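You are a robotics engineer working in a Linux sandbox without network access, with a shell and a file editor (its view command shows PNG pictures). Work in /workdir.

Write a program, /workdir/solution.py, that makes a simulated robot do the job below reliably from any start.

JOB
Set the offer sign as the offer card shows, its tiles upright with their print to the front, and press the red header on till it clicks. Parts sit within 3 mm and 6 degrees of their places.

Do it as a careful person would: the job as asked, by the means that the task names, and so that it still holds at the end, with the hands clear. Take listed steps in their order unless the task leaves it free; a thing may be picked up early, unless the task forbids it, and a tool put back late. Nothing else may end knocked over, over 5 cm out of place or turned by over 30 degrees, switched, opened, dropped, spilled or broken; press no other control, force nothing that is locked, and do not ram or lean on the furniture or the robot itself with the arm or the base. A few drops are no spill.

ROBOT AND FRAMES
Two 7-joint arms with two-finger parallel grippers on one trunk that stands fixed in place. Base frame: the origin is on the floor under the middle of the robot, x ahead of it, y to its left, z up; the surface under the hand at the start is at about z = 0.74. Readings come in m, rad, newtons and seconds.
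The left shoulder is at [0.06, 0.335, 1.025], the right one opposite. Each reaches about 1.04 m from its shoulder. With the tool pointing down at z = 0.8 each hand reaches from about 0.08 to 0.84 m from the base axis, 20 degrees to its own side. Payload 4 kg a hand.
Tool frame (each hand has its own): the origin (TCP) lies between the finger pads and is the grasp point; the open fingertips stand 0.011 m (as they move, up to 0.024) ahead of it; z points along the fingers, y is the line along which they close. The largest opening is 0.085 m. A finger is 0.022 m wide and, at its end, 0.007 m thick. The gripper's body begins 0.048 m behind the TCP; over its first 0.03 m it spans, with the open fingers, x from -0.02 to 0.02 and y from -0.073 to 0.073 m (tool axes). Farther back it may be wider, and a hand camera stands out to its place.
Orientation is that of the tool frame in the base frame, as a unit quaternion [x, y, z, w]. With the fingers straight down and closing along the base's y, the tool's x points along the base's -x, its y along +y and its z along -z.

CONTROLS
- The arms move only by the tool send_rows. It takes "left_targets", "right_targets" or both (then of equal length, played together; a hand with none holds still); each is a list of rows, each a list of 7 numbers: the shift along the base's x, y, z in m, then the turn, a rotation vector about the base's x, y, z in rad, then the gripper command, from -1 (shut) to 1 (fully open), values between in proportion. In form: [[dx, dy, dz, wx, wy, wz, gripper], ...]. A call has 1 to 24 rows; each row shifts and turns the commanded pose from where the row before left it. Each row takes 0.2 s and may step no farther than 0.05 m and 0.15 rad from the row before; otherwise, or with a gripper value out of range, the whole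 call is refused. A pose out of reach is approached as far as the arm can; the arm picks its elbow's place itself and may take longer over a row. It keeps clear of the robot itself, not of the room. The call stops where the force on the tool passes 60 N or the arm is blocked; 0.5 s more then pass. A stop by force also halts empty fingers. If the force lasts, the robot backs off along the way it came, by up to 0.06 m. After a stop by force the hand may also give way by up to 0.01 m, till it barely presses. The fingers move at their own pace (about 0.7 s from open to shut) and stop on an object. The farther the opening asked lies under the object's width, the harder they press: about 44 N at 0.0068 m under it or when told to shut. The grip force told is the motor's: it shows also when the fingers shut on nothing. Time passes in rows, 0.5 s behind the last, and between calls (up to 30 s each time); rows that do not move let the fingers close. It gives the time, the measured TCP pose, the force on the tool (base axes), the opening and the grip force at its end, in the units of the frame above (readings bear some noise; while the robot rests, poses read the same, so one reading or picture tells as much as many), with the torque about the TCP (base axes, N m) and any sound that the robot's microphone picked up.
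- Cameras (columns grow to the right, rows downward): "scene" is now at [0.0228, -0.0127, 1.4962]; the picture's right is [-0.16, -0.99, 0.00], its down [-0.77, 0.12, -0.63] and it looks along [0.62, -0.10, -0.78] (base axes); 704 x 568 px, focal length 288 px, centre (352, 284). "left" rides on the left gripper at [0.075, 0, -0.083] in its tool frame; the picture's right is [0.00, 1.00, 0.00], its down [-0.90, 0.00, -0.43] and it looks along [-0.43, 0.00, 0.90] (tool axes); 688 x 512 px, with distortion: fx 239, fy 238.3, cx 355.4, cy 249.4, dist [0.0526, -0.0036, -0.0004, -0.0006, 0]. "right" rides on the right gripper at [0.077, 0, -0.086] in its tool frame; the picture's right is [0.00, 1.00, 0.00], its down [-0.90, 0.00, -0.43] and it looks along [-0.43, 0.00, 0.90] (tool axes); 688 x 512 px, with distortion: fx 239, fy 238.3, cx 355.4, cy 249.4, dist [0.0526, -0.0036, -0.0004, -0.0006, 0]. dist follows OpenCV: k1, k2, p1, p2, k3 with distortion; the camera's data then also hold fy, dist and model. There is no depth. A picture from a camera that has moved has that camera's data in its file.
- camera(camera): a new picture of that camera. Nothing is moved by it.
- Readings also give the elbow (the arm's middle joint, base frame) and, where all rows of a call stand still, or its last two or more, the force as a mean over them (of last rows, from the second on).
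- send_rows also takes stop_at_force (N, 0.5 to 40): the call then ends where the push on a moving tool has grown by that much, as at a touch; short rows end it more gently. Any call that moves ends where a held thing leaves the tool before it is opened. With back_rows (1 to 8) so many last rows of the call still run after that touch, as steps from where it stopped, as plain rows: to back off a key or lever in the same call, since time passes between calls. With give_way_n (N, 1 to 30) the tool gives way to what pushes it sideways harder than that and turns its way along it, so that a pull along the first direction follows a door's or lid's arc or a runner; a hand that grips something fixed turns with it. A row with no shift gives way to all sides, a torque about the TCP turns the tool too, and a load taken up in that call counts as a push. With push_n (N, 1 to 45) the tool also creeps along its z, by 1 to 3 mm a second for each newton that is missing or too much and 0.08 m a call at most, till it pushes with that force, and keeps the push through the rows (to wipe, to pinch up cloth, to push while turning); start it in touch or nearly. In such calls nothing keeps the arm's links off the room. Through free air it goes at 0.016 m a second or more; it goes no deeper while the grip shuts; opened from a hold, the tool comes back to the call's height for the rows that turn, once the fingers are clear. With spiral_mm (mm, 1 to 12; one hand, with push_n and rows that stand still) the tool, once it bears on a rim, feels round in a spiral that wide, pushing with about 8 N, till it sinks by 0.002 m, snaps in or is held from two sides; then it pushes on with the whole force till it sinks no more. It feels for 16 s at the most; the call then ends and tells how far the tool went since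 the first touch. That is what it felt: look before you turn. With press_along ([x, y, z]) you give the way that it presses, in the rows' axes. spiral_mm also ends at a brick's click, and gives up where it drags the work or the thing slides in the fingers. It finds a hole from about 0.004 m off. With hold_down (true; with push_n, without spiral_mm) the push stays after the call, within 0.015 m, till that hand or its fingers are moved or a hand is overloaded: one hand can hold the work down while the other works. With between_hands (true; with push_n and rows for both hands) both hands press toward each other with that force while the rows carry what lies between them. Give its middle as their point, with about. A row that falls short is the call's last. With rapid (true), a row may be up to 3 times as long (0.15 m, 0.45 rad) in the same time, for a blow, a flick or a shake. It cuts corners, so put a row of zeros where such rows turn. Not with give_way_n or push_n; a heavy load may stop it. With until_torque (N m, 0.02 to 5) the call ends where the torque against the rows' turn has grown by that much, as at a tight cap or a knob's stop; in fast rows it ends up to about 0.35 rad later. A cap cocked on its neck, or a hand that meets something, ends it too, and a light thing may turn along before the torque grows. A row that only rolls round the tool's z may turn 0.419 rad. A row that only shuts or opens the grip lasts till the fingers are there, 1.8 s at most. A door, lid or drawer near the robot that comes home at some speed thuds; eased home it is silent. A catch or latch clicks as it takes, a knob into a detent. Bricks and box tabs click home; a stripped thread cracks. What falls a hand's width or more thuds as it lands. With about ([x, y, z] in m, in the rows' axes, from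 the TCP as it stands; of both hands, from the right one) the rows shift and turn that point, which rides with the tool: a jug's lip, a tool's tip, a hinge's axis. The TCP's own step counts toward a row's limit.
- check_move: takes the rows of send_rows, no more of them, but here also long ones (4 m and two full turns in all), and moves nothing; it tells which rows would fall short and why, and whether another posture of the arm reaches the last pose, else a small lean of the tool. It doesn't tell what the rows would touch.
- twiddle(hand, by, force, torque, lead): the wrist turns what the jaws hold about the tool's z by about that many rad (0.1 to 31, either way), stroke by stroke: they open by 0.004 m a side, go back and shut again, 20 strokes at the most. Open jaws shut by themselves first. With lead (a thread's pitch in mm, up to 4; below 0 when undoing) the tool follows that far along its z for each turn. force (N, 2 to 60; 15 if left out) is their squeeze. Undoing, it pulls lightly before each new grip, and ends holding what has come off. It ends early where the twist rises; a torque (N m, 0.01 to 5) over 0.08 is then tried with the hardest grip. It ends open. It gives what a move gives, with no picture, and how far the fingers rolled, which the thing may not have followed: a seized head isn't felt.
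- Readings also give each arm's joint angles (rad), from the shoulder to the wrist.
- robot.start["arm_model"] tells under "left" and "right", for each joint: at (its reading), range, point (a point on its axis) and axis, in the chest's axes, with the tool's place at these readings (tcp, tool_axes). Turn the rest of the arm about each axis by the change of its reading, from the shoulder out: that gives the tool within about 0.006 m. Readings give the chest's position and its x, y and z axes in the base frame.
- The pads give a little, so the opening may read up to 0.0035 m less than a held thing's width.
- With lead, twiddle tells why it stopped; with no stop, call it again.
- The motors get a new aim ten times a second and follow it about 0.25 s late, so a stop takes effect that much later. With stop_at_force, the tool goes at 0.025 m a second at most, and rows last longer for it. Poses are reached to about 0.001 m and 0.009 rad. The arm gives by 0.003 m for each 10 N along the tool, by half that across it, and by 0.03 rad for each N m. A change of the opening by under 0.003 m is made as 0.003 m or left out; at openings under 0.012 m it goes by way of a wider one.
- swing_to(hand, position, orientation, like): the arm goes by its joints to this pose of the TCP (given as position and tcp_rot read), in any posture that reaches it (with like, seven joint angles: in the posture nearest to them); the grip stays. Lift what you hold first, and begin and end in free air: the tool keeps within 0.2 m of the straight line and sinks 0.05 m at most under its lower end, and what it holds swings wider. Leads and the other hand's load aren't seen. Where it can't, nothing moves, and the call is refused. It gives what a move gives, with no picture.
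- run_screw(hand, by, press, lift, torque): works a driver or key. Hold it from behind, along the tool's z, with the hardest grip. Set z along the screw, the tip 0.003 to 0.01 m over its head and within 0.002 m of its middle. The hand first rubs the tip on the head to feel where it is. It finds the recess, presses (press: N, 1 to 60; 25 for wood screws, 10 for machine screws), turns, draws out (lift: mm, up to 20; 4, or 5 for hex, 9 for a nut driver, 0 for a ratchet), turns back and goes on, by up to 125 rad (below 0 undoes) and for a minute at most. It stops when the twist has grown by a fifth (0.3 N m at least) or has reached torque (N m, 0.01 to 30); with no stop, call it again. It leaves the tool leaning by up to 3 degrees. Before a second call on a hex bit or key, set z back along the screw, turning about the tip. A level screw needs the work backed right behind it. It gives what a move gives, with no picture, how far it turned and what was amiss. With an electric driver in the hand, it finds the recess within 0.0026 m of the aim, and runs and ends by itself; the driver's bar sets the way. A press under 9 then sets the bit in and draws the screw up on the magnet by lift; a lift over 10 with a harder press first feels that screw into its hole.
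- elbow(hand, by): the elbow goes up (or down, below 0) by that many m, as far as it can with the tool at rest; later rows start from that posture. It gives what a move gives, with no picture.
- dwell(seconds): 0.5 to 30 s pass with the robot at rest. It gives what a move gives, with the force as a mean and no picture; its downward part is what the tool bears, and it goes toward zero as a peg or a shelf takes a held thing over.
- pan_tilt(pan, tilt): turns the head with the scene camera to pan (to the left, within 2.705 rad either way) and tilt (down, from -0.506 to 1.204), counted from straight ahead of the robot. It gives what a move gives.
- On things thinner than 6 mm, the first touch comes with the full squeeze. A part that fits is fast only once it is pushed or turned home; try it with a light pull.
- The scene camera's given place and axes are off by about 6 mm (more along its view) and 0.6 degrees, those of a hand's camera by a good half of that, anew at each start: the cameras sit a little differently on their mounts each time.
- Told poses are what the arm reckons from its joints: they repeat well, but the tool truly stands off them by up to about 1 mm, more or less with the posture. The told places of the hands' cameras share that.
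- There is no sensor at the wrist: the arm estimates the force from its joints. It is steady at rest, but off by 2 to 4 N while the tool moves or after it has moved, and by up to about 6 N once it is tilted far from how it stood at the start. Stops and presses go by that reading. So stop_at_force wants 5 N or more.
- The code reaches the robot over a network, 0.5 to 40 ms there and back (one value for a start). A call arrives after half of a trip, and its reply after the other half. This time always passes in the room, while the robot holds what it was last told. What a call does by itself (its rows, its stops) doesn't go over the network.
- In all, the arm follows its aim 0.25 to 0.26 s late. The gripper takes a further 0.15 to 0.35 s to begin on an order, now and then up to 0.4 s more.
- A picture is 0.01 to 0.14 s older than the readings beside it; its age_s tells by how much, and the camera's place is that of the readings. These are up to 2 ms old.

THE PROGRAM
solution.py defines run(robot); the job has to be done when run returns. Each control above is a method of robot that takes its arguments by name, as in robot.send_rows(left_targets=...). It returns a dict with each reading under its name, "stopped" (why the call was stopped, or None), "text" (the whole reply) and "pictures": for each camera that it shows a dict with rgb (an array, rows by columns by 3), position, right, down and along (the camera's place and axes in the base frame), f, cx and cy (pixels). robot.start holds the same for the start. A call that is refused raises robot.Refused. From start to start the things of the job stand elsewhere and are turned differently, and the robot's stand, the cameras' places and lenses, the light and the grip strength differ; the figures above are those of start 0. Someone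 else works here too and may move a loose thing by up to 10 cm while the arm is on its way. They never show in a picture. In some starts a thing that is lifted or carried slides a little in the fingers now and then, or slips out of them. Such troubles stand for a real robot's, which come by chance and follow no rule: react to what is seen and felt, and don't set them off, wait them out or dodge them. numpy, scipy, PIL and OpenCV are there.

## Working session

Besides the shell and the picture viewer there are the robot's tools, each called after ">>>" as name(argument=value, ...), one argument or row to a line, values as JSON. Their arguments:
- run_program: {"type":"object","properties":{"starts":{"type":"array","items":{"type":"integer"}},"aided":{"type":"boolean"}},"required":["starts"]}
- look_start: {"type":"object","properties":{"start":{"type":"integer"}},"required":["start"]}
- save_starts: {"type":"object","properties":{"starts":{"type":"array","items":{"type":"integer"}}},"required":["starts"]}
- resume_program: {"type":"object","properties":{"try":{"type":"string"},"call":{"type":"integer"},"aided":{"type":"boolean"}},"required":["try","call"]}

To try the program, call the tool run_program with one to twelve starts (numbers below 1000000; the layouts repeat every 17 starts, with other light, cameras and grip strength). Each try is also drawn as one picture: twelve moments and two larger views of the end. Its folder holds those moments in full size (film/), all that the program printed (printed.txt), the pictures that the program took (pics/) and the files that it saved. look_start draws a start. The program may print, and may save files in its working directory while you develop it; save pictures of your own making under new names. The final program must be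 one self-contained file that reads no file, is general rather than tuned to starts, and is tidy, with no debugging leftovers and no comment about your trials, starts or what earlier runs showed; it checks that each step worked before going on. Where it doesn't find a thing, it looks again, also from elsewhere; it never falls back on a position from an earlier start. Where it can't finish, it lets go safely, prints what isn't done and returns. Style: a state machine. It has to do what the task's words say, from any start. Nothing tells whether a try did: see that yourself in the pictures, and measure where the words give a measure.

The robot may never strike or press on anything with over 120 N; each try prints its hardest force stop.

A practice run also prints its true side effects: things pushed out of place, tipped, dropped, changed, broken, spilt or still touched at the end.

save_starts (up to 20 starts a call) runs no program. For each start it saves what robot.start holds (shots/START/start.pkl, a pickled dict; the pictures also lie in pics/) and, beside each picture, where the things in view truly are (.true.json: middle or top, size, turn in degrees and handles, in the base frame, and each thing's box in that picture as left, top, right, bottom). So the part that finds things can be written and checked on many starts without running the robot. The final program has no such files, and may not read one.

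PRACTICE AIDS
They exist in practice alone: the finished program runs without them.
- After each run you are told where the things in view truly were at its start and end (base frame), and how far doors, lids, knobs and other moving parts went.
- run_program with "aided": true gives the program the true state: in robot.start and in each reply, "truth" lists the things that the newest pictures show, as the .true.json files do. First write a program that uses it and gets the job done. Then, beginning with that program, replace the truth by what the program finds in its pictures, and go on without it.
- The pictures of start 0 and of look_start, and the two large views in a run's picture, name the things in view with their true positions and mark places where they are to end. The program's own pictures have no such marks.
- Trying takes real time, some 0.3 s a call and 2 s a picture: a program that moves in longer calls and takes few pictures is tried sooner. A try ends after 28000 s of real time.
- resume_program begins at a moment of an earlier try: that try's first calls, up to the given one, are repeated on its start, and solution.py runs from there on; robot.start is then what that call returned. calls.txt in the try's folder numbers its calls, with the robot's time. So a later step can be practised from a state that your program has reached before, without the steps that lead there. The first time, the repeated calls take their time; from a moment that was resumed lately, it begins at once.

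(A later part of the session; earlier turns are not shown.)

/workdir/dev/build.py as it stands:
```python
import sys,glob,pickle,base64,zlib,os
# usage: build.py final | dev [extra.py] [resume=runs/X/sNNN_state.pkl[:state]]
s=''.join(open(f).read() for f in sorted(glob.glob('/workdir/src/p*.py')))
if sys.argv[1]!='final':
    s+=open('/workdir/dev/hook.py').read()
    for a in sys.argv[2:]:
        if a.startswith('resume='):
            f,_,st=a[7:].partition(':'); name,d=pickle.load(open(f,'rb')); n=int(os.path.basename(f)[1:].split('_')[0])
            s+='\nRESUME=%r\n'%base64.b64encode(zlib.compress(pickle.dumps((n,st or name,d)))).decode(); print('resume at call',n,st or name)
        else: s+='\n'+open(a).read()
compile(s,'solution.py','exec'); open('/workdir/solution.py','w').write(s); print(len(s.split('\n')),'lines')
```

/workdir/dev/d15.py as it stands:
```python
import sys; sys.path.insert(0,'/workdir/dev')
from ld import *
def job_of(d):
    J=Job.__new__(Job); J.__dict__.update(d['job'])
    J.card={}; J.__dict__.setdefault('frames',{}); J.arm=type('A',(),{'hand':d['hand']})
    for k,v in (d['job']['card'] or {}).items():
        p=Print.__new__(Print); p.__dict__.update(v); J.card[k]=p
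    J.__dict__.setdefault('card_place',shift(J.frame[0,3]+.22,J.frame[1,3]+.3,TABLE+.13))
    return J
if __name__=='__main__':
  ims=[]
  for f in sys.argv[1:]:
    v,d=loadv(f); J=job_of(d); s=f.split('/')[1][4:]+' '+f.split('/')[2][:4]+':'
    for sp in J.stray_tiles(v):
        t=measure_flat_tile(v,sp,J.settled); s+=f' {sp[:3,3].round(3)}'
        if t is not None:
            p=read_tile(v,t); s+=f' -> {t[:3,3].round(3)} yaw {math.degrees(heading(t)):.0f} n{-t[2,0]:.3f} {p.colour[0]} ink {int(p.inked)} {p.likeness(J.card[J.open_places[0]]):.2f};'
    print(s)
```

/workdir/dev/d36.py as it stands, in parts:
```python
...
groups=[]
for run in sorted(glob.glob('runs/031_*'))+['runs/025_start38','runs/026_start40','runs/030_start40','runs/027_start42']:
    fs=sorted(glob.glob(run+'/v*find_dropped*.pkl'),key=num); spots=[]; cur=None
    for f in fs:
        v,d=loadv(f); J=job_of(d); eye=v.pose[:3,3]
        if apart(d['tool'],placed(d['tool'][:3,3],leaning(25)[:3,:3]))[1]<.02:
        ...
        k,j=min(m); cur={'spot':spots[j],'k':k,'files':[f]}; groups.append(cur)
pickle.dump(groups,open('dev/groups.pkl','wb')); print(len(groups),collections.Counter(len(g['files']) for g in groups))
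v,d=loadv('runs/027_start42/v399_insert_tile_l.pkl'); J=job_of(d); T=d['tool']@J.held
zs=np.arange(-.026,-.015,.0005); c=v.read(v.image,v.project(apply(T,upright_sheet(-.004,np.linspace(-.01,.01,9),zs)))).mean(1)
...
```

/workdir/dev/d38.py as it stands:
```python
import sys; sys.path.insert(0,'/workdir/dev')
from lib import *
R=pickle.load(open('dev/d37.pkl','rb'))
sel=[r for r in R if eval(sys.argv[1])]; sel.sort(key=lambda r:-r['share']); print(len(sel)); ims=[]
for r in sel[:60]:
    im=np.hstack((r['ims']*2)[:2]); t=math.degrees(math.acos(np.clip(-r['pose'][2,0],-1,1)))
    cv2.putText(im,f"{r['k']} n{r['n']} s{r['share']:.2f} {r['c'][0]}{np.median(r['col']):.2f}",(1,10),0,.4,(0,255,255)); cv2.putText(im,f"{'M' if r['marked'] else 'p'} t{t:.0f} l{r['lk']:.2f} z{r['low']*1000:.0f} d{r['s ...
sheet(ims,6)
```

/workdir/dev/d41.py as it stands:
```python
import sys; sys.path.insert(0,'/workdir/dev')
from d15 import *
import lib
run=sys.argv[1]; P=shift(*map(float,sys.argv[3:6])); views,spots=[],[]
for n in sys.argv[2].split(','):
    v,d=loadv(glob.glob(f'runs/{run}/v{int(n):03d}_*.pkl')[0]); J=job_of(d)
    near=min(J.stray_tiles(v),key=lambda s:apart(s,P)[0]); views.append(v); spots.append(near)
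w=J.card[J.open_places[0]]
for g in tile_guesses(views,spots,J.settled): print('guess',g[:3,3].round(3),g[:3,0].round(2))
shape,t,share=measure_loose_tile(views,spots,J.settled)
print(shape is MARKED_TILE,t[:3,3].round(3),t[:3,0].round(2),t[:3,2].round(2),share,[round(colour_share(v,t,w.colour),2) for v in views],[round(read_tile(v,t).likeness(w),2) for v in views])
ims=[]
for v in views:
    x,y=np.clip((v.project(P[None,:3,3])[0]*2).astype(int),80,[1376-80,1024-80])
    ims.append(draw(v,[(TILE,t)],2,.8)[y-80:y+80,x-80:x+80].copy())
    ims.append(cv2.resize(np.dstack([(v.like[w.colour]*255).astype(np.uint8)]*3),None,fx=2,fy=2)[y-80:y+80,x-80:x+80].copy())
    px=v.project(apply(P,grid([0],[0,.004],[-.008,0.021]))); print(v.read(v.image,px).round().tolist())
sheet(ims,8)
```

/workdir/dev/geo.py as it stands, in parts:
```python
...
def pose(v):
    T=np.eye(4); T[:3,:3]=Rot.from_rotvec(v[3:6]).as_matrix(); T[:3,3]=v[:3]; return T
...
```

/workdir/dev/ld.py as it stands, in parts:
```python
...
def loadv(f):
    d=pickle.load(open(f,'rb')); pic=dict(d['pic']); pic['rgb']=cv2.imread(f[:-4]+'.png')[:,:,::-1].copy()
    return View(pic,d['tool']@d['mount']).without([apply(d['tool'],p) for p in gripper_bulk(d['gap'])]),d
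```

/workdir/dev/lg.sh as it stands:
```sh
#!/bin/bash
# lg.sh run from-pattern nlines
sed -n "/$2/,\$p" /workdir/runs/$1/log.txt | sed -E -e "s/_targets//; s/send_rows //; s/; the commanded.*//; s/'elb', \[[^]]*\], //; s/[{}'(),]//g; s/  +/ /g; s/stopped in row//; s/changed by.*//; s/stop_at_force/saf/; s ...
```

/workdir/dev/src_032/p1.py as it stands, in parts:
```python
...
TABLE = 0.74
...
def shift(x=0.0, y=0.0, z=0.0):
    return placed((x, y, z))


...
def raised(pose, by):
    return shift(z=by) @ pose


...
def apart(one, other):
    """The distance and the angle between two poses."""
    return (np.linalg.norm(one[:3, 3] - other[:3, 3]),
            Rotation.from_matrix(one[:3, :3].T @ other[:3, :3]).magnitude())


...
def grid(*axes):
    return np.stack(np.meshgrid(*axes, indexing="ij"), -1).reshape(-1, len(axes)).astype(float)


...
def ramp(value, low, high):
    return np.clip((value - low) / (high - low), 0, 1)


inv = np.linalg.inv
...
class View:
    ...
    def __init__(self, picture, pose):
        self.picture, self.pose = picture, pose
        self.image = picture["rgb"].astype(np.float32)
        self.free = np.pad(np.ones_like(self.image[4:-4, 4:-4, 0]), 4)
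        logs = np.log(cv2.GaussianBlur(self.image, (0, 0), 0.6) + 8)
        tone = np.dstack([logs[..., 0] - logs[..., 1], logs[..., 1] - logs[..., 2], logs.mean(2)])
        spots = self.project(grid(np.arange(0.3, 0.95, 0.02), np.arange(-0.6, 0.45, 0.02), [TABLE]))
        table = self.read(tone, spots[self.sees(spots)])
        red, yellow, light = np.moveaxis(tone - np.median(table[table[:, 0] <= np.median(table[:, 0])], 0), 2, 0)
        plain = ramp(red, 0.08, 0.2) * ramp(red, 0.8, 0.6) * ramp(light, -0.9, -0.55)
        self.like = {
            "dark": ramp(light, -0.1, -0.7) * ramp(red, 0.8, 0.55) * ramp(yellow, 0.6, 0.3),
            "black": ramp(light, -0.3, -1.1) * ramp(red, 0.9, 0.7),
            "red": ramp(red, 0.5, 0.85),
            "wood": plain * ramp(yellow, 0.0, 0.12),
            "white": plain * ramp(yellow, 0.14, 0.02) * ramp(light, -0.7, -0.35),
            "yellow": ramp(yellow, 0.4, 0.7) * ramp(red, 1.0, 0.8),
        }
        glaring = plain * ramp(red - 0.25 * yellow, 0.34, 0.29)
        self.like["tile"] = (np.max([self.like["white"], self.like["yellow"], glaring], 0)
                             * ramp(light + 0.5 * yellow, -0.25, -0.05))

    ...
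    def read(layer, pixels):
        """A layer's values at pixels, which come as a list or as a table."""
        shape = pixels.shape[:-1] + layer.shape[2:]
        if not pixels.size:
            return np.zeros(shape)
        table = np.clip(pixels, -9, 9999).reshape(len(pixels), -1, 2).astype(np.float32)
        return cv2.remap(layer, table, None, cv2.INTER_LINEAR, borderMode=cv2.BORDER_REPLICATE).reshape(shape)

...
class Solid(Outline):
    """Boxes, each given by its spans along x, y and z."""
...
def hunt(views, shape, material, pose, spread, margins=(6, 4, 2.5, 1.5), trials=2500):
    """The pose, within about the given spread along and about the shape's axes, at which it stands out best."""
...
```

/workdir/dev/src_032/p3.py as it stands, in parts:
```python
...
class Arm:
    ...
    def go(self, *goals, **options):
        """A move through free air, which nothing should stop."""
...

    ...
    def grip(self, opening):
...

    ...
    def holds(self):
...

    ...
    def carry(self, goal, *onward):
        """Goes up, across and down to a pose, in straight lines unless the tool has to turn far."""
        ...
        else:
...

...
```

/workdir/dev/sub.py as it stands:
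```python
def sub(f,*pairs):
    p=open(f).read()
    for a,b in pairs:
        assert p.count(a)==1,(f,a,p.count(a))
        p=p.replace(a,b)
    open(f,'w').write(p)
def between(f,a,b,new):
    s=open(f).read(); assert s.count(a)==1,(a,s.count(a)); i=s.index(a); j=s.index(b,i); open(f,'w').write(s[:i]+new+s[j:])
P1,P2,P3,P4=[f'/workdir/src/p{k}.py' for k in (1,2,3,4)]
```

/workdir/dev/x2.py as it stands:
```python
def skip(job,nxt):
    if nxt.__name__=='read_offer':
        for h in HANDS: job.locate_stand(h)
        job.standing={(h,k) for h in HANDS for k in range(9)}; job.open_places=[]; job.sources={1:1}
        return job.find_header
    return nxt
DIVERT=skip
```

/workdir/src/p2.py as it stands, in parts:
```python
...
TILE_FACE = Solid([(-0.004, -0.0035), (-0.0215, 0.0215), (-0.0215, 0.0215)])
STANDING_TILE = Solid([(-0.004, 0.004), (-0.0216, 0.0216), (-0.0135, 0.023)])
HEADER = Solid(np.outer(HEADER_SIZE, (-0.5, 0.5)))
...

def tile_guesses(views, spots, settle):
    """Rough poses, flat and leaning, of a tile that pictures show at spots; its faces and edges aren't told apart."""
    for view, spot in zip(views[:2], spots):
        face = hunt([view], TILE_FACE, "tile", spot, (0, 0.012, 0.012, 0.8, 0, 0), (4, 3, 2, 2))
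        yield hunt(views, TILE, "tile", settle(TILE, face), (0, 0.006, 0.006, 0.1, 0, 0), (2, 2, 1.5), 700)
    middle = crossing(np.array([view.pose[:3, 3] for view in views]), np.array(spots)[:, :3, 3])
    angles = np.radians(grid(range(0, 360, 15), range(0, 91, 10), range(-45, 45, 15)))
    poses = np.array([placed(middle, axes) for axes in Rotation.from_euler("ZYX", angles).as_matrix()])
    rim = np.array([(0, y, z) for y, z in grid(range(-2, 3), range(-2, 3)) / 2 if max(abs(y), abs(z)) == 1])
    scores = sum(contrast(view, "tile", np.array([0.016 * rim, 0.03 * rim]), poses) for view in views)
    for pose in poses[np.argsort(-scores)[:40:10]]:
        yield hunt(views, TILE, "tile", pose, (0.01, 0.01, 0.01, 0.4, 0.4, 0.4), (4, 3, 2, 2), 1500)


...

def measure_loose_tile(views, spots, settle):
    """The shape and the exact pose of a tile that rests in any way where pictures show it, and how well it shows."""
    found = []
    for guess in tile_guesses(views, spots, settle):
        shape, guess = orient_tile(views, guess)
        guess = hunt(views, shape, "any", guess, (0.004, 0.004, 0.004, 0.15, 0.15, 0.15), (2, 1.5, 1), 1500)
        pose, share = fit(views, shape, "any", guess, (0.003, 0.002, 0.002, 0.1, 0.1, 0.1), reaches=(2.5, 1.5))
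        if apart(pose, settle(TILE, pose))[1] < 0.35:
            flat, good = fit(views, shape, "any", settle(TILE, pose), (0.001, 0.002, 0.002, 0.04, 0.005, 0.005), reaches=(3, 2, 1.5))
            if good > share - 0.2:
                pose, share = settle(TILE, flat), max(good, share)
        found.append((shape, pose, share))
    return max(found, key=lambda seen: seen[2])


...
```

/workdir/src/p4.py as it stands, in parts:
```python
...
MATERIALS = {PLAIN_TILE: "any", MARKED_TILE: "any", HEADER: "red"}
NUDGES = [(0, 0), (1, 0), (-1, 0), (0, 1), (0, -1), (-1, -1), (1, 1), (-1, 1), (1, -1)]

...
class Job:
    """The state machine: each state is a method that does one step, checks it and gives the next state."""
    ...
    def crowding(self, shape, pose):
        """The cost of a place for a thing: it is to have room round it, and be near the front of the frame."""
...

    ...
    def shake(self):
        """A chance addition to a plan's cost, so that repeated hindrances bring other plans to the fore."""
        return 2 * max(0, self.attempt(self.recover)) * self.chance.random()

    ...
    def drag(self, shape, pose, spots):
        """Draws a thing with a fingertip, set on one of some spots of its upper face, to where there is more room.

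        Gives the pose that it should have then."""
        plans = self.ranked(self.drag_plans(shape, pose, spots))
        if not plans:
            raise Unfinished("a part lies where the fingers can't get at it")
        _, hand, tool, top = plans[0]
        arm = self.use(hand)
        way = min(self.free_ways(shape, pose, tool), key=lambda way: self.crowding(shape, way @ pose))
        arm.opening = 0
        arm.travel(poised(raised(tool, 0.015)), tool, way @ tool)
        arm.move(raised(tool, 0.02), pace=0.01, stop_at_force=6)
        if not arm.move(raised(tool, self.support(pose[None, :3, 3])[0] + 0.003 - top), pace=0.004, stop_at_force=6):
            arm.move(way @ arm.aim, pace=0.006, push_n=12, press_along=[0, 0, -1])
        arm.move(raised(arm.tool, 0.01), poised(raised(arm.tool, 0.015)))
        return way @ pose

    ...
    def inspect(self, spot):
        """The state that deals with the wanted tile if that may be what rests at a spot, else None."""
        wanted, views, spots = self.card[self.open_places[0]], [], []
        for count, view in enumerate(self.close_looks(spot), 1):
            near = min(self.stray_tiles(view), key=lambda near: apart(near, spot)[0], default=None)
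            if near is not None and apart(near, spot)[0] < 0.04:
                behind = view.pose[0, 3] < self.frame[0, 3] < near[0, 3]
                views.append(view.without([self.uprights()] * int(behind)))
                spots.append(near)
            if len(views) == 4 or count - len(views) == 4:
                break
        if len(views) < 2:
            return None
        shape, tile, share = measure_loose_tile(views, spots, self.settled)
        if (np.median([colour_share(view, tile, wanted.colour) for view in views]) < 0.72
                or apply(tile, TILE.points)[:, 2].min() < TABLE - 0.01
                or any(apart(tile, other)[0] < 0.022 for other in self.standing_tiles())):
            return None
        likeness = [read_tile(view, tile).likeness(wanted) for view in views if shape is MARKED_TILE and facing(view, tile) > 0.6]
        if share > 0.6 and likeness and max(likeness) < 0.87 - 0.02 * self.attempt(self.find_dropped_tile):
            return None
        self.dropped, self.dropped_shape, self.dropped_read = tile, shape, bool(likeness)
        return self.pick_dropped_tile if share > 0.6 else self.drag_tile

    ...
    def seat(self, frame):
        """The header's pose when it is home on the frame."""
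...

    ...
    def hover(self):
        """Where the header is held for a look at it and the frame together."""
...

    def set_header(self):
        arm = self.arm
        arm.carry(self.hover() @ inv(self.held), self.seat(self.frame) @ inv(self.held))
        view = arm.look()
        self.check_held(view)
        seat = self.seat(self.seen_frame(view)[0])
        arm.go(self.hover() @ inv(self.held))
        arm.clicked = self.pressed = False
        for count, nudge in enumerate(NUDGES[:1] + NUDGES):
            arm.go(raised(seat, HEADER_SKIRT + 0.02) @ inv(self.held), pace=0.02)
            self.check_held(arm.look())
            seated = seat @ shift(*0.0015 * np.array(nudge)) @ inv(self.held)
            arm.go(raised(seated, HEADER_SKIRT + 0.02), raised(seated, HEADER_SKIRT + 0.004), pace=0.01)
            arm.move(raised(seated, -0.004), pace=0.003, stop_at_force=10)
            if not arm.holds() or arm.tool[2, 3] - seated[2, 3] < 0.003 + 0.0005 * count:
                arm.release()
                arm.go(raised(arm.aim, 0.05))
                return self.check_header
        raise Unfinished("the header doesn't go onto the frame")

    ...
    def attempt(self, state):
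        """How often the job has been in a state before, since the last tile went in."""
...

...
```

View /workdir/pics/a.png

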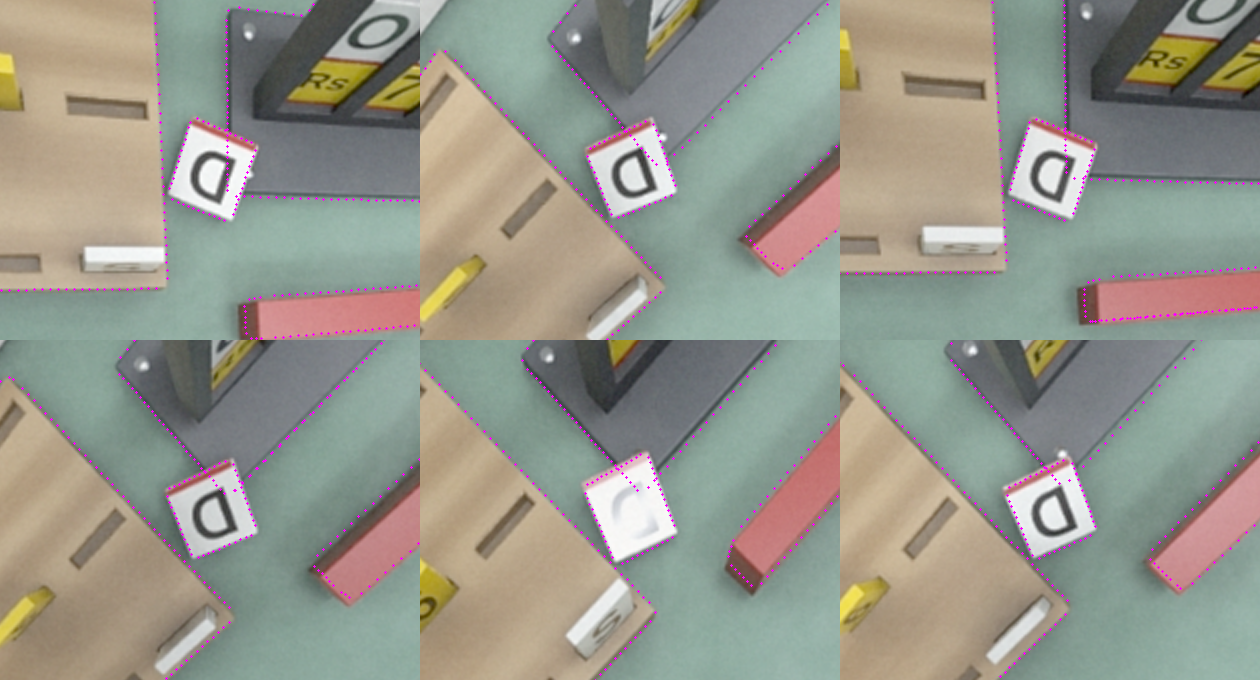

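```bash
cd /workdir && python3 - <<'E'
import sys; sys.path.insert(0,'dev')
from sub import *
sub(P1,('''        self.like = {
''','''        washed_out = ramp(self.image[..., :2].min(2), 240, 253)
        self.like = {
'''),('"yellow": ramp(yellow, 0.4, 0.7) *','"yellow": ramp(yellow + 0.35 * washed_out, 0.4, 0.7) *'))
sub(P2,('''STANDING_TILE = Solid(''','''TILE_EDGE = Solid([(-0.004, 0.004), (-0.0216, 0.0216), (0.0225, 0.023)])
STANDING_TILE = Solid('''),
('''def tile_guesses(views, spots, settle):
    """Rough poses, flat and leaning, of a tile''','''def tile_guesses(views, spots, colour, settle):
    """Rough poses, flat, on edge and leaning, of a tile'''),
('''    angles = np.radians(grid(range(0, 360, 15)''','''    yield hunt(views, TILE_EDGE, colour, shift(*middle[:2], TABLE + 0.03), (0.02, 0.02, 0.01, 0, 0, 1.6), (3, 2.5, 2, 1.5), 5000)
    angles = np.radians(grid(range(0, 360, 15)'''),
('def measure_loose_tile(views, spots, settle):','def measure_loose_tile(views, spots, colour, settle):'),
('in tile_guesses(views, spots, settle):','in tile_guesses(views, spots, colour, settle):'))
sub(P4,('measure_loose_tile(views, spots, self.settled)','measure_loose_tile(views, spots, wanted.colour, self.settled)'),
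('return 2 * max(0, self.attempt(self.recover)) * self.chance.random()','return 2 * max(0, *map(self.attempt, (self.recover, self.drag_tile, self.drag_header))) * self.chance.random()'),
('key=lambda way: self.crowding(shape, way @ pose))','key=lambda way: 10 * self.crowding(shape, way @ pose) + self.shake())'),
('push_n=12, press_along=[0, 0, -1])','push_n=12, press_along=[0, 0, -1], stop_at_force=30)'))
for f in ('dev/d37.py','dev/d41.py'):
    s=open(f).read().replace('measure_loose_tile(views,spots,J.settled)','measure_loose_tile(views,spots,J.card[J.open_places[0]].colour,J.settled)').replace('tile_guesses(views,spots,J.settled)','tile_guesses(views,spots,w.colour,J.settled)'); open(f,'w').write(s)
s=open('dev/d36.py').read(); s=s.replace("sorted(glob.glob('runs/031_*'))+['runs/025_start38','runs/026_start40','runs/030_start40','runs/027_start42']","sorted(glob.glob('runs/03[234]_*'))"); s=s[:s.index("v,d=loadv('runs/027")]
s=s.replace("spots=[]; cur=None\n    for f in fs:\n        v,d=loadv(f); J=job_of(d); eye=v.pose[:3,3]","spots=[]; cur=None; st=None\n    for f in fs:\n        v,d=loadv(f); J=job_of(d); eye=v.pose[:3,3]\n        if st!=sum(J.visits.values()): st=sum(J.visits.values()); cur=None; spots=[J.dropped] if J.dropped is not None else []")
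s=s.replace("pickle.dump(groups,","""keep=[]
for g in groups:
    if len(g['files'])>1 and not any(h['files'][0][:16]==g['files'][0][:16] and apart(h['spot'],g['spot'])[0]<.004 for h in keep): keep.append(g)
groups=keep
pickle.dump(groups,""")
open('dev/d36.py','w').write(s)
E
cp dev/groups.pkl dev/groups_old.pkl; python3 dev/d41.py 034_start46 75,79,83,87 .615 -.16 .76 | grep -v "^\[\["; time python3 dev/d36.py
```

```text
guess [ 0.621 -0.132  0.758] [ 0.02 -0.46 -0.89]
guess [ 0.603 -0.145  0.76 ] [-0.  0. -1.]
guess [ 0.605 -0.145  0.775] [ 0.94 -0.35  0.  ]
guess [ 0.611 -0.148  0.782] [-0.83  0.36 -0.42]
guess [ 0.61  -0.151  0.785] [-0.85  0.29 -0.44]
guess [ 0.614 -0.149  0.77 ] [-0.73  0.28 -0.62]
guess [ 0.612 -0.148  0.783] [-0.8   0.38 -0.47]
False [ 0.605 -0.145  0.779] [ 0.93 -0.38 -0.  ] [0. 0. 1.] 0.8699186991869918 [np.float64(1.0), np.float64(1.0), np.float64(0.82), np.float64(1.0)] [0.0, 0.97, 0.0, 0.98]
????????????????????????????????141 Counter({4: 107, 5: 29, 6: 5})
real	0m52.210s
user	0m49.791s
sys	0m1.536s
```

```bash
cd /workdir && time python3 dev/d37.py && python3 dev/d38.py "r['n']>1 and np.median(r['col'])>=.72 and r['low']>-.01 and r['slot']>.022 and (r['share']<.88 or abs(r['pose'][2,0])<.99)"
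```

```text
99
54
real	1m20.183s
user	2m37.266s
sys	0m1.214s
```

View /workdir/pics/a.png

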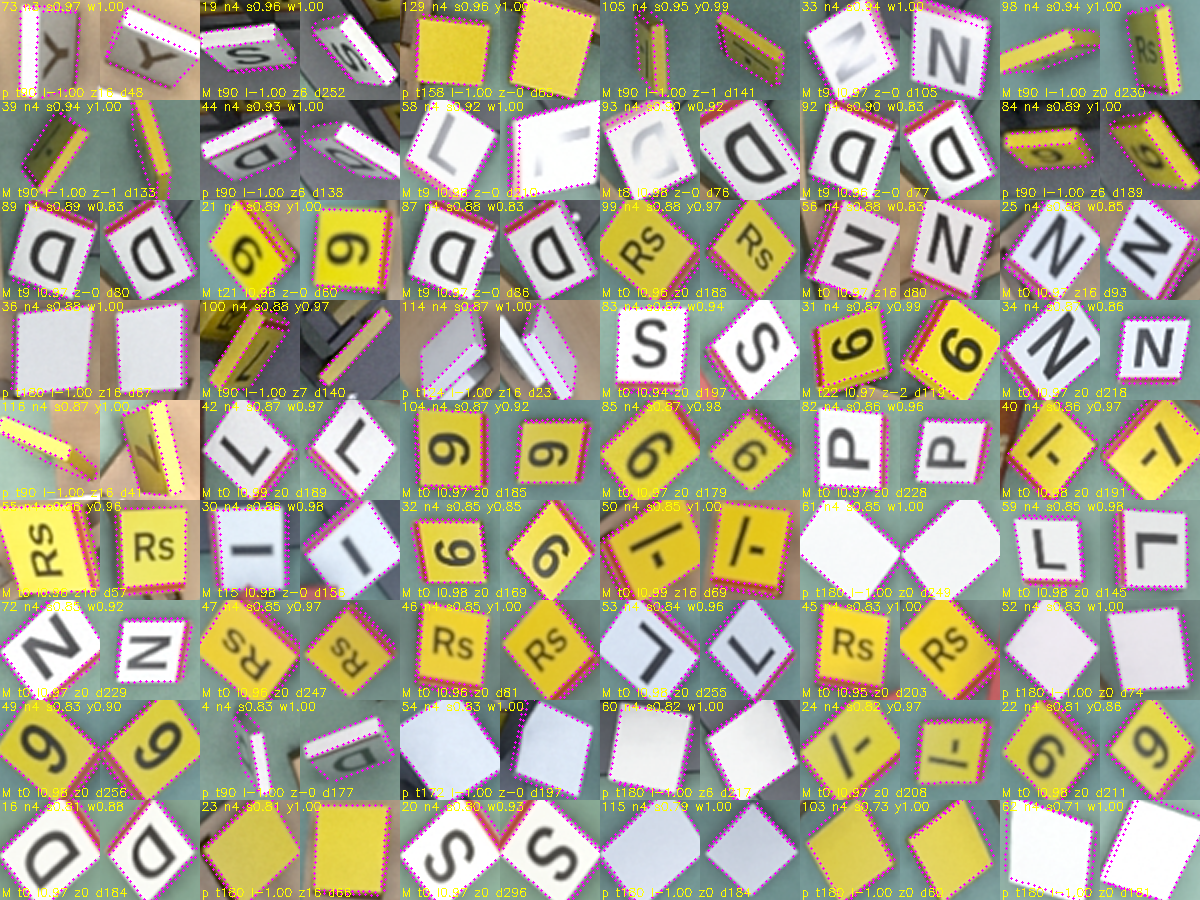

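```bash
cd /workdir && python3 dev/d38.py "not(r['n']>1 and np.median(r['col'])>=.72 and r['low']>-.01 and r['slot']>.022)"
```

```text
22
```

View /workdir/pics/a.png

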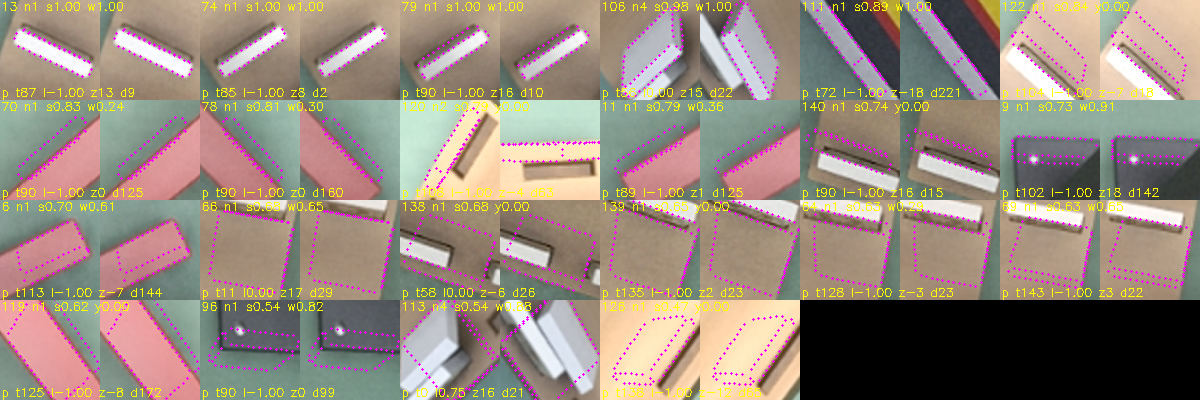

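```bash
cd /workdir && sed -i 's/apart(tile, other)\[0\] < 0.022/apart(tile, other)[0] < 0.014/' src/p4.py && dev/lg.sh 034_start45 "STATE turn_header" 64 | grep -v "fit FRAME" | cut -c1-125 | tail -42; dev/lg.sh 034_start45 "STATE shift_tile after call 17" 8; cat dev/x3.py dev/x5.py
```

```text
STATE shift_tile after call 173 t 350.0 open 11
 #175 left: 7 t 352.2 l [0.5602 0.0284 1.0503] F [-0.3 0.5 -1.2] gap 0.0459 [0.5 1.0 2.1] 
 #176 swing_to t 358.5 l [0.4196 -0.0488 1.0499] F [-0.8 0.3 -0.9] gap 0.0459 [-1.4 1.4 2.1] 
 #177 left: 7 t 360.6 l [0.4196 -0.0487 0.8251] F [-0.9 1.1 -0.4] gap 0.0459 [-1.8 1.4 2.7] 
 #178 left: 17 saf: 7 t 363.2 l [0.4198 -0.0489 0.7845] F [1.0 -0.1 -1.1] gap 0.0307 [-1.9 1.5 2.7]  11  the held thing left the tool
STATE recover after call 178 t 363.2 open 11
 #179 left: 8 t 365.4 l [0.4199 -0.0485 1.0499] F [-0.1 0.7 0.1] gap 0.0 [-1.4 1.4 2.1] 
 #180 swing_to t 371.8 l [0.4498 0.2804 1.0801] F [-1.3 0.8 -0.5] gap 0.0 [-0.2 0.9 0.1] 
def forward(hand,j):
    a=JOINT_SIGNS[hand]*j
    up=Rotation.from_euler("ZY",a[:2]); fo=up*Rotation.from_euler("ZY",a[2:4]); to=fo*Rotation.from_euler("ZYZ",a[4:7]+(0,0,np.pi))
    return placed(SHOULDERS[hand]+up.apply((0,0,UPPER_ARM))+fo.apply((0,0,FOREARM))+to.apply((0,0,WRIST_TO_TOOL)),to.as_matrix())
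_sw=Arm.swing
def swing(self,tool,B):
    A=self['joint angles']
    def tr(name,j):
        t0=self.robot.t; ok=_sw(self,forward(self.hand,j),j); print(name,ok,round(self.robot.t-t0,1),(self['joint angles']-j).round(2) if ok else '')
        if ok: print('   back',_sw(self,forward(self.hand,A),A))
    tr('direct',B)
    for f in (.9,.75,.5): tr(f'part {f}',A+f*(B-A))
    tr('j7 only',np.r_[A[:6],B[6]]); tr('no j7',np.r_[B[:6],A[6]])
    tr('j7 -4',np.r_[A[:6],-2.2])
    raise SystemExit
Arm.swing=swing
_note=Arm.note
def note(self,r):
    _note(self,r)
    if self.robot.n>=97: print(self.robot.n,r['stopped'],r['text'][:900]); raise SystemExit
Arm.note=note
```

```bash
cd /workdir && dev/lg.sh 034_start45 "STATE pick_header" 62 | cut -c1-125
```

```text
STATE pick_header after call 929 t 1695.8 open 0
 #930 right: 5 t 1697.4 r [0.4058 -0.0702 0.99] F [3.6 0.8 -1.8] gap 0.0396 [0.9 1.0 -1.2] 
 #931 swing_to t 1701.1 r [0.5747 -0.0549 0.9896] F [2.7 0.5 -0.1] gap 0.0396 [0.3 1.7 -2.1] 
 #932 right: 5 t 1702.6 r [0.5748 -0.0544 0.8358] F [0.5 -0.2 0.0] gap 0.0396 [0.3 1.3 -2.2] 
 #933 look v933_pick_header_r
 fit HEADER red 0.99 [-0.7 -1.4 -0.6 -3.8 0.1 -6.7] at [ 0.5767 -0.0661 0.7584]
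 #934 right: 8 saf: 10 t 1705.9 r [0.5767 -0.065 0.7726] F [0.7 0.2 1.3] gap 0.0396 [0.3 1.2 -2.2] 
 #935 look v935_pick_header_r
 fit HEADER red 0.95 [ 0.9 -0.1 -1.3 -0.2 -0.3 2.1] at [ 0.5758 -0.0662 0.7577]
 #936 right: 1 t 1707.3 r [0.5767 -0.065 0.7725] F [0.6 0.2 1.2] gap 0.0261 [0.3 1.2 -2.2] 
 #937 right: 8 t 1709.4 r [0.5753 -0.0538 0.8356] F [1.3 0.0 -1.0] gap 0.0261 [0.3 1.3 -2.2] 
STATE set_header after call 937 t 1709.4 open 0
 #938 right: 6 t 1711.1 r [0.5599 -0.0529 1.0507] F [0.2 0.0 -0.7] gap 0.0261 [0.3 1.8 -2.0] 
 #939 swing_to t 1721.5 r [0.5601 -0.0606 1.0499] F [3.2 3.1 -1.7] gap 0.0261 [-0.3 1.3 1.3] 
 #940 right: 3 t 1722.6 r [0.5696 -0.0609 0.9667] F [4.9 3.1 -0.8] gap 0.0261 [-0.3 1.1 1.4] 
 #941 look v941_set_header_r
 fit HEADER red 1.0 [-0.1 0.4 -1.7 -0.5 -1.9 0.5] at [ 0.5695 -0.0595 0.9515]
 fit FRAME dark 0.99 [ 2. 0.1 0. -0.9 -0.6 1.7] at [ 0.6716 -0.0595 0.74 ]
 fit FRAME dark 0.99 [ 2. 0.1 0. -0.9 -0.6 1.7] at [ 0.6716 -0.0595 0.74 ]
 fit FRAME dark 0.99 [ 2. 0.1 0. -0.9 -0.6 1.8] at [ 0.6716 -0.0595 0.74 ]
 #942 right: 1 t 1723.5 r [0.5693 -0.0606 0.969] F [5.0 3.5 -1.4] gap 0.0261 [-0.3 1.1 1.4] 
 #943 right: 6 t 1725.2 r [0.6711 -0.0614 0.9683] F [2.3 3.9 0.7] gap 0.0261 [-0.3 1.4 1.4] 
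 #944 look v944_set_header_r
 fit HEADER red 0.98 [ 0. -0.1 0.2 -1.9 -0.6 -0. ] at [ 0.671 -0.06 0.9533]
 #945 right: 3 t 1726.4 r [0.6712 -0.061 0.9519] F [2.7 3.1 -0.3] gap 0.0261 [-0.3 1.3 1.4] 
 #946 right: 6 saf: 10 t 1728.2 r [0.6706 -0.0614 0.9461] F [-0.2 1.0 0.5] gap 0.0261 [-0.3 1.3 1.4]  6  the force on the too
 #947 right: 2 t 1729.1 r [0.6722 -0.0603 0.9691] F [3.6 4.1 -1.2] gap 0.0261 [-0.3 1.4 1.4] 
 #948 look v948_set_header_r
 fit HEADER red 0.98 [-0. -0. -0.1 -0.7 1.9 0.6] at [ 0.672 -0.0588 0.954 ]
 #949 right: 3 t 1730.3 r [0.6722 -0.0605 0.9534] F [2.4 5.4 -0.6] gap 0.0261 [-0.3 1.3 1.4] 
 #950 right: 6 saf: 10 t 1732.0 r [0.6725 -0.0603 0.9487] F [2.8 5.0 0.1] gap 0.0261 [-0.3 1.3 1.4]  6  the force on the tool
 #951 right: 1 t 1732.8 r [0.6705 -0.0613 0.9676] F [3.5 2.7 -1.7] gap 0.0261 [-0.3 1.4 1.4] 
 #952 look v952_set_header_r
 fit HEADER red 1.0 [ 0. 0.1 0.2 -6.5 1.3 0.2] at [ 0.6703 -0.0597 0.9527]
 #953 right: 3 t 1733.9 r [0.6727 -0.0611 0.9525] F [2.6 2.4 -0.9] gap 0.0261 [-0.3 1.3 1.4] 
 #954 right: 6 saf: 10 t 1735.6 r [0.6729 -0.061 0.9486] F [2.8 2.3 1.0] gap 0.0261 [-0.3 1.3 1.4]  6  the force on the tool 
 #955 right: 1 t 1736.5 r [0.6713 -0.0613 0.968] F [3.4 3.6 -0.1] gap 0.0261 [-0.3 1.3 1.4] 
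 #956 look v956_set_header_r
 fit HEADER red 1.0 [ 0.1 -0. 0.3 -6.9 1.2 0.8] at [ 0.6713 -0.0597 0.9534]
 #957 right: 3 t 1737.7 r [0.6696 -0.0611 0.9513] F [4.5 1.5 -0.7] gap 0.0261 [-0.3 1.3 1.4] 
 #958 right: 6 saf: 10 t 1739.4 r [0.6699 -0.0618 0.9397] F [5.4 -0.3 5.0] gap 0.0261 [-0.3 1.3 1.4] 
 #959 right: 1 t 1740.9 r [0.6697 -0.0618 0.9397] F [4.4 1.9 -0.4] gap 0.0465 [-0.3 1.3 1.4] 
 #960 right: 2 t 1741.8 r [0.6699 -0.0615 0.9861] F [4.7 3.4 -0.1] gap 0.0465 [-0.3 1.4 1.3] 
STATE check_header after call 960 t 1741.8 open 0
 #961 right: 5 t 1743.3 r [0.5594 -0.0611 1.0493] F [2.2 4.1 -0.4] gap 0.0465 [-0.3 1.3 1.3] 
 #962 swing_to t 1750.4 r [0.4905 -0.0993 1.0502] F [4.4 0.9 -1.5] gap 0.0465 [0.4 0.7 -0.9] 
 #963 right: 3 t 1751.5 r [0.4891 -0.0997 0.9898] F [3.5 1.0 -1.6] gap 0.0465 [0.4 0.5 -1.0] 
 #964 look v964_check_header_r
 fit FRAME dark 0.68 [-0.2 0.7 -0.4 0.9 2. 2.3] at [ 0.6694 -0.0589 0.7396]
 fit FRAME dark 0.68 [-0.2 0.7 -0.4 0.9 2. 2.3] at [ 0.6694 -0.0589 0.7396]
 fit FRAME dark 0.68 [-0.2 0.7 -0.4 0.9 2. 2.3] at [ 0.6694 -0.0589 0.7396]
 fit HEADER red 0.98 [ -0.1 -0.3 -0.1 6.1 -12.4 5.9] at [ 0.6706 -0.059 0.923 ]
STATE press_header after call 964 t 1751.5 open 0
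 #965 swing_to t 1754.0 r [0.6658 -0.0591 0.9904] F [2.8 1.5 -1.5] gap 0.0465 [0.3 0.7 -0.7] 
 #966 right: 2 t 1755.5 r [0.6656 -0.059 0.9906] F [2.8 1.5 -1.4] gap 0.0 [0.3 0.7 -0.7] 
 #967 right: 7 saf: 8 t 1757.7 r [0.6658 -0.06 0.9713] F [3.8 0.5 0.3] gap 0.0 [0.3 0.6 -0.7]  7  the force on the tool 
 #968 right: 1 t 1758.4 r [0.6658 -0.0598 0.9712] F [3.8 0.0 3.7] gap 0.0 [0.3 0.6 -0.7] 
 #969 right: 1 t 1759.1 r [0.6659 -0.0598 0.9712] F [2.0 -0.8 7.4] gap 0.0 [0.3 0.6 -0.7] 
 #970 right: 1 t 1759.8 r [0.6658 -0.0599 0.9711] F [1.8 -1.3 10.3] gap 0.0 [0.3 0.6 -0.7] 
 #971 right: 1 t 1760.5 r [0.6658 -0.0599 0.971] F [0.4 -1.9 13.6] gap 0.0 [0.3 0.6 -0.7] 
 #972 right: 1 t 1761.2 r [0.6658 -0.0599 0.971] F [-0.8 -2.5 17.1] gap 0.0 [0.3 0.6 -0.7] 
 #973 right: 1 t 1761.9 r [0.6658 -0.0599 0.9709] F [-2.1 -3.1 20.6] gap 0.0 [0.3 0.6 -0.7] 
```

```bash
cd /workdir && python3 - <<'E'
import sys; sys.path.insert(0,'dev')
from sub import *
sub(P4,('NUDGES = [(0, 0), (1, 0), (-1, 0), (0, 1), (0, -1), (-1, -1), (1, 1), (-1, 1), (1, -1)]','NUDGES = [(0, 0), (1, 0), (-1, 0), (0, 1), (0, -1), (2, 0), (-2, 0), (-1, -1), (1, 1), (-1, 1), (1, -1)]'),
('< 0.003 + 0.0005 * count:','< 0.003 + 0.0005 * min(count, 4):'))
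E
cat > dev/x7.py <<'E'
import random
_set=Job.set_header
def set_header(self):
    if self.attempt(self.set_header)>0 or not self.arm.holds(): return _set(self)
    arm=self.arm; rng=random.Random(int(self.frame[0,3]*1e7)); k=rng.randrange(4)
    if k==0: arm.go(raised(arm.aim,rng.uniform(.01,.1)))
    else: arm.carry(shift(rng.uniform(-.03,.09)) @ self.hover() @ inv(self.held), self.seat(self.frame) @ inv(self.held))
    arm.grip(0.07); arm.grip(0); self.robot.notes.append(f'DROPH{k}')
    return self.recover
set_header.__name__='set_header'; Job.set_header=set_header
E
python3 dev/build.py dev dev/x2.py dev/x7.py
```

```text
1807 lines
```

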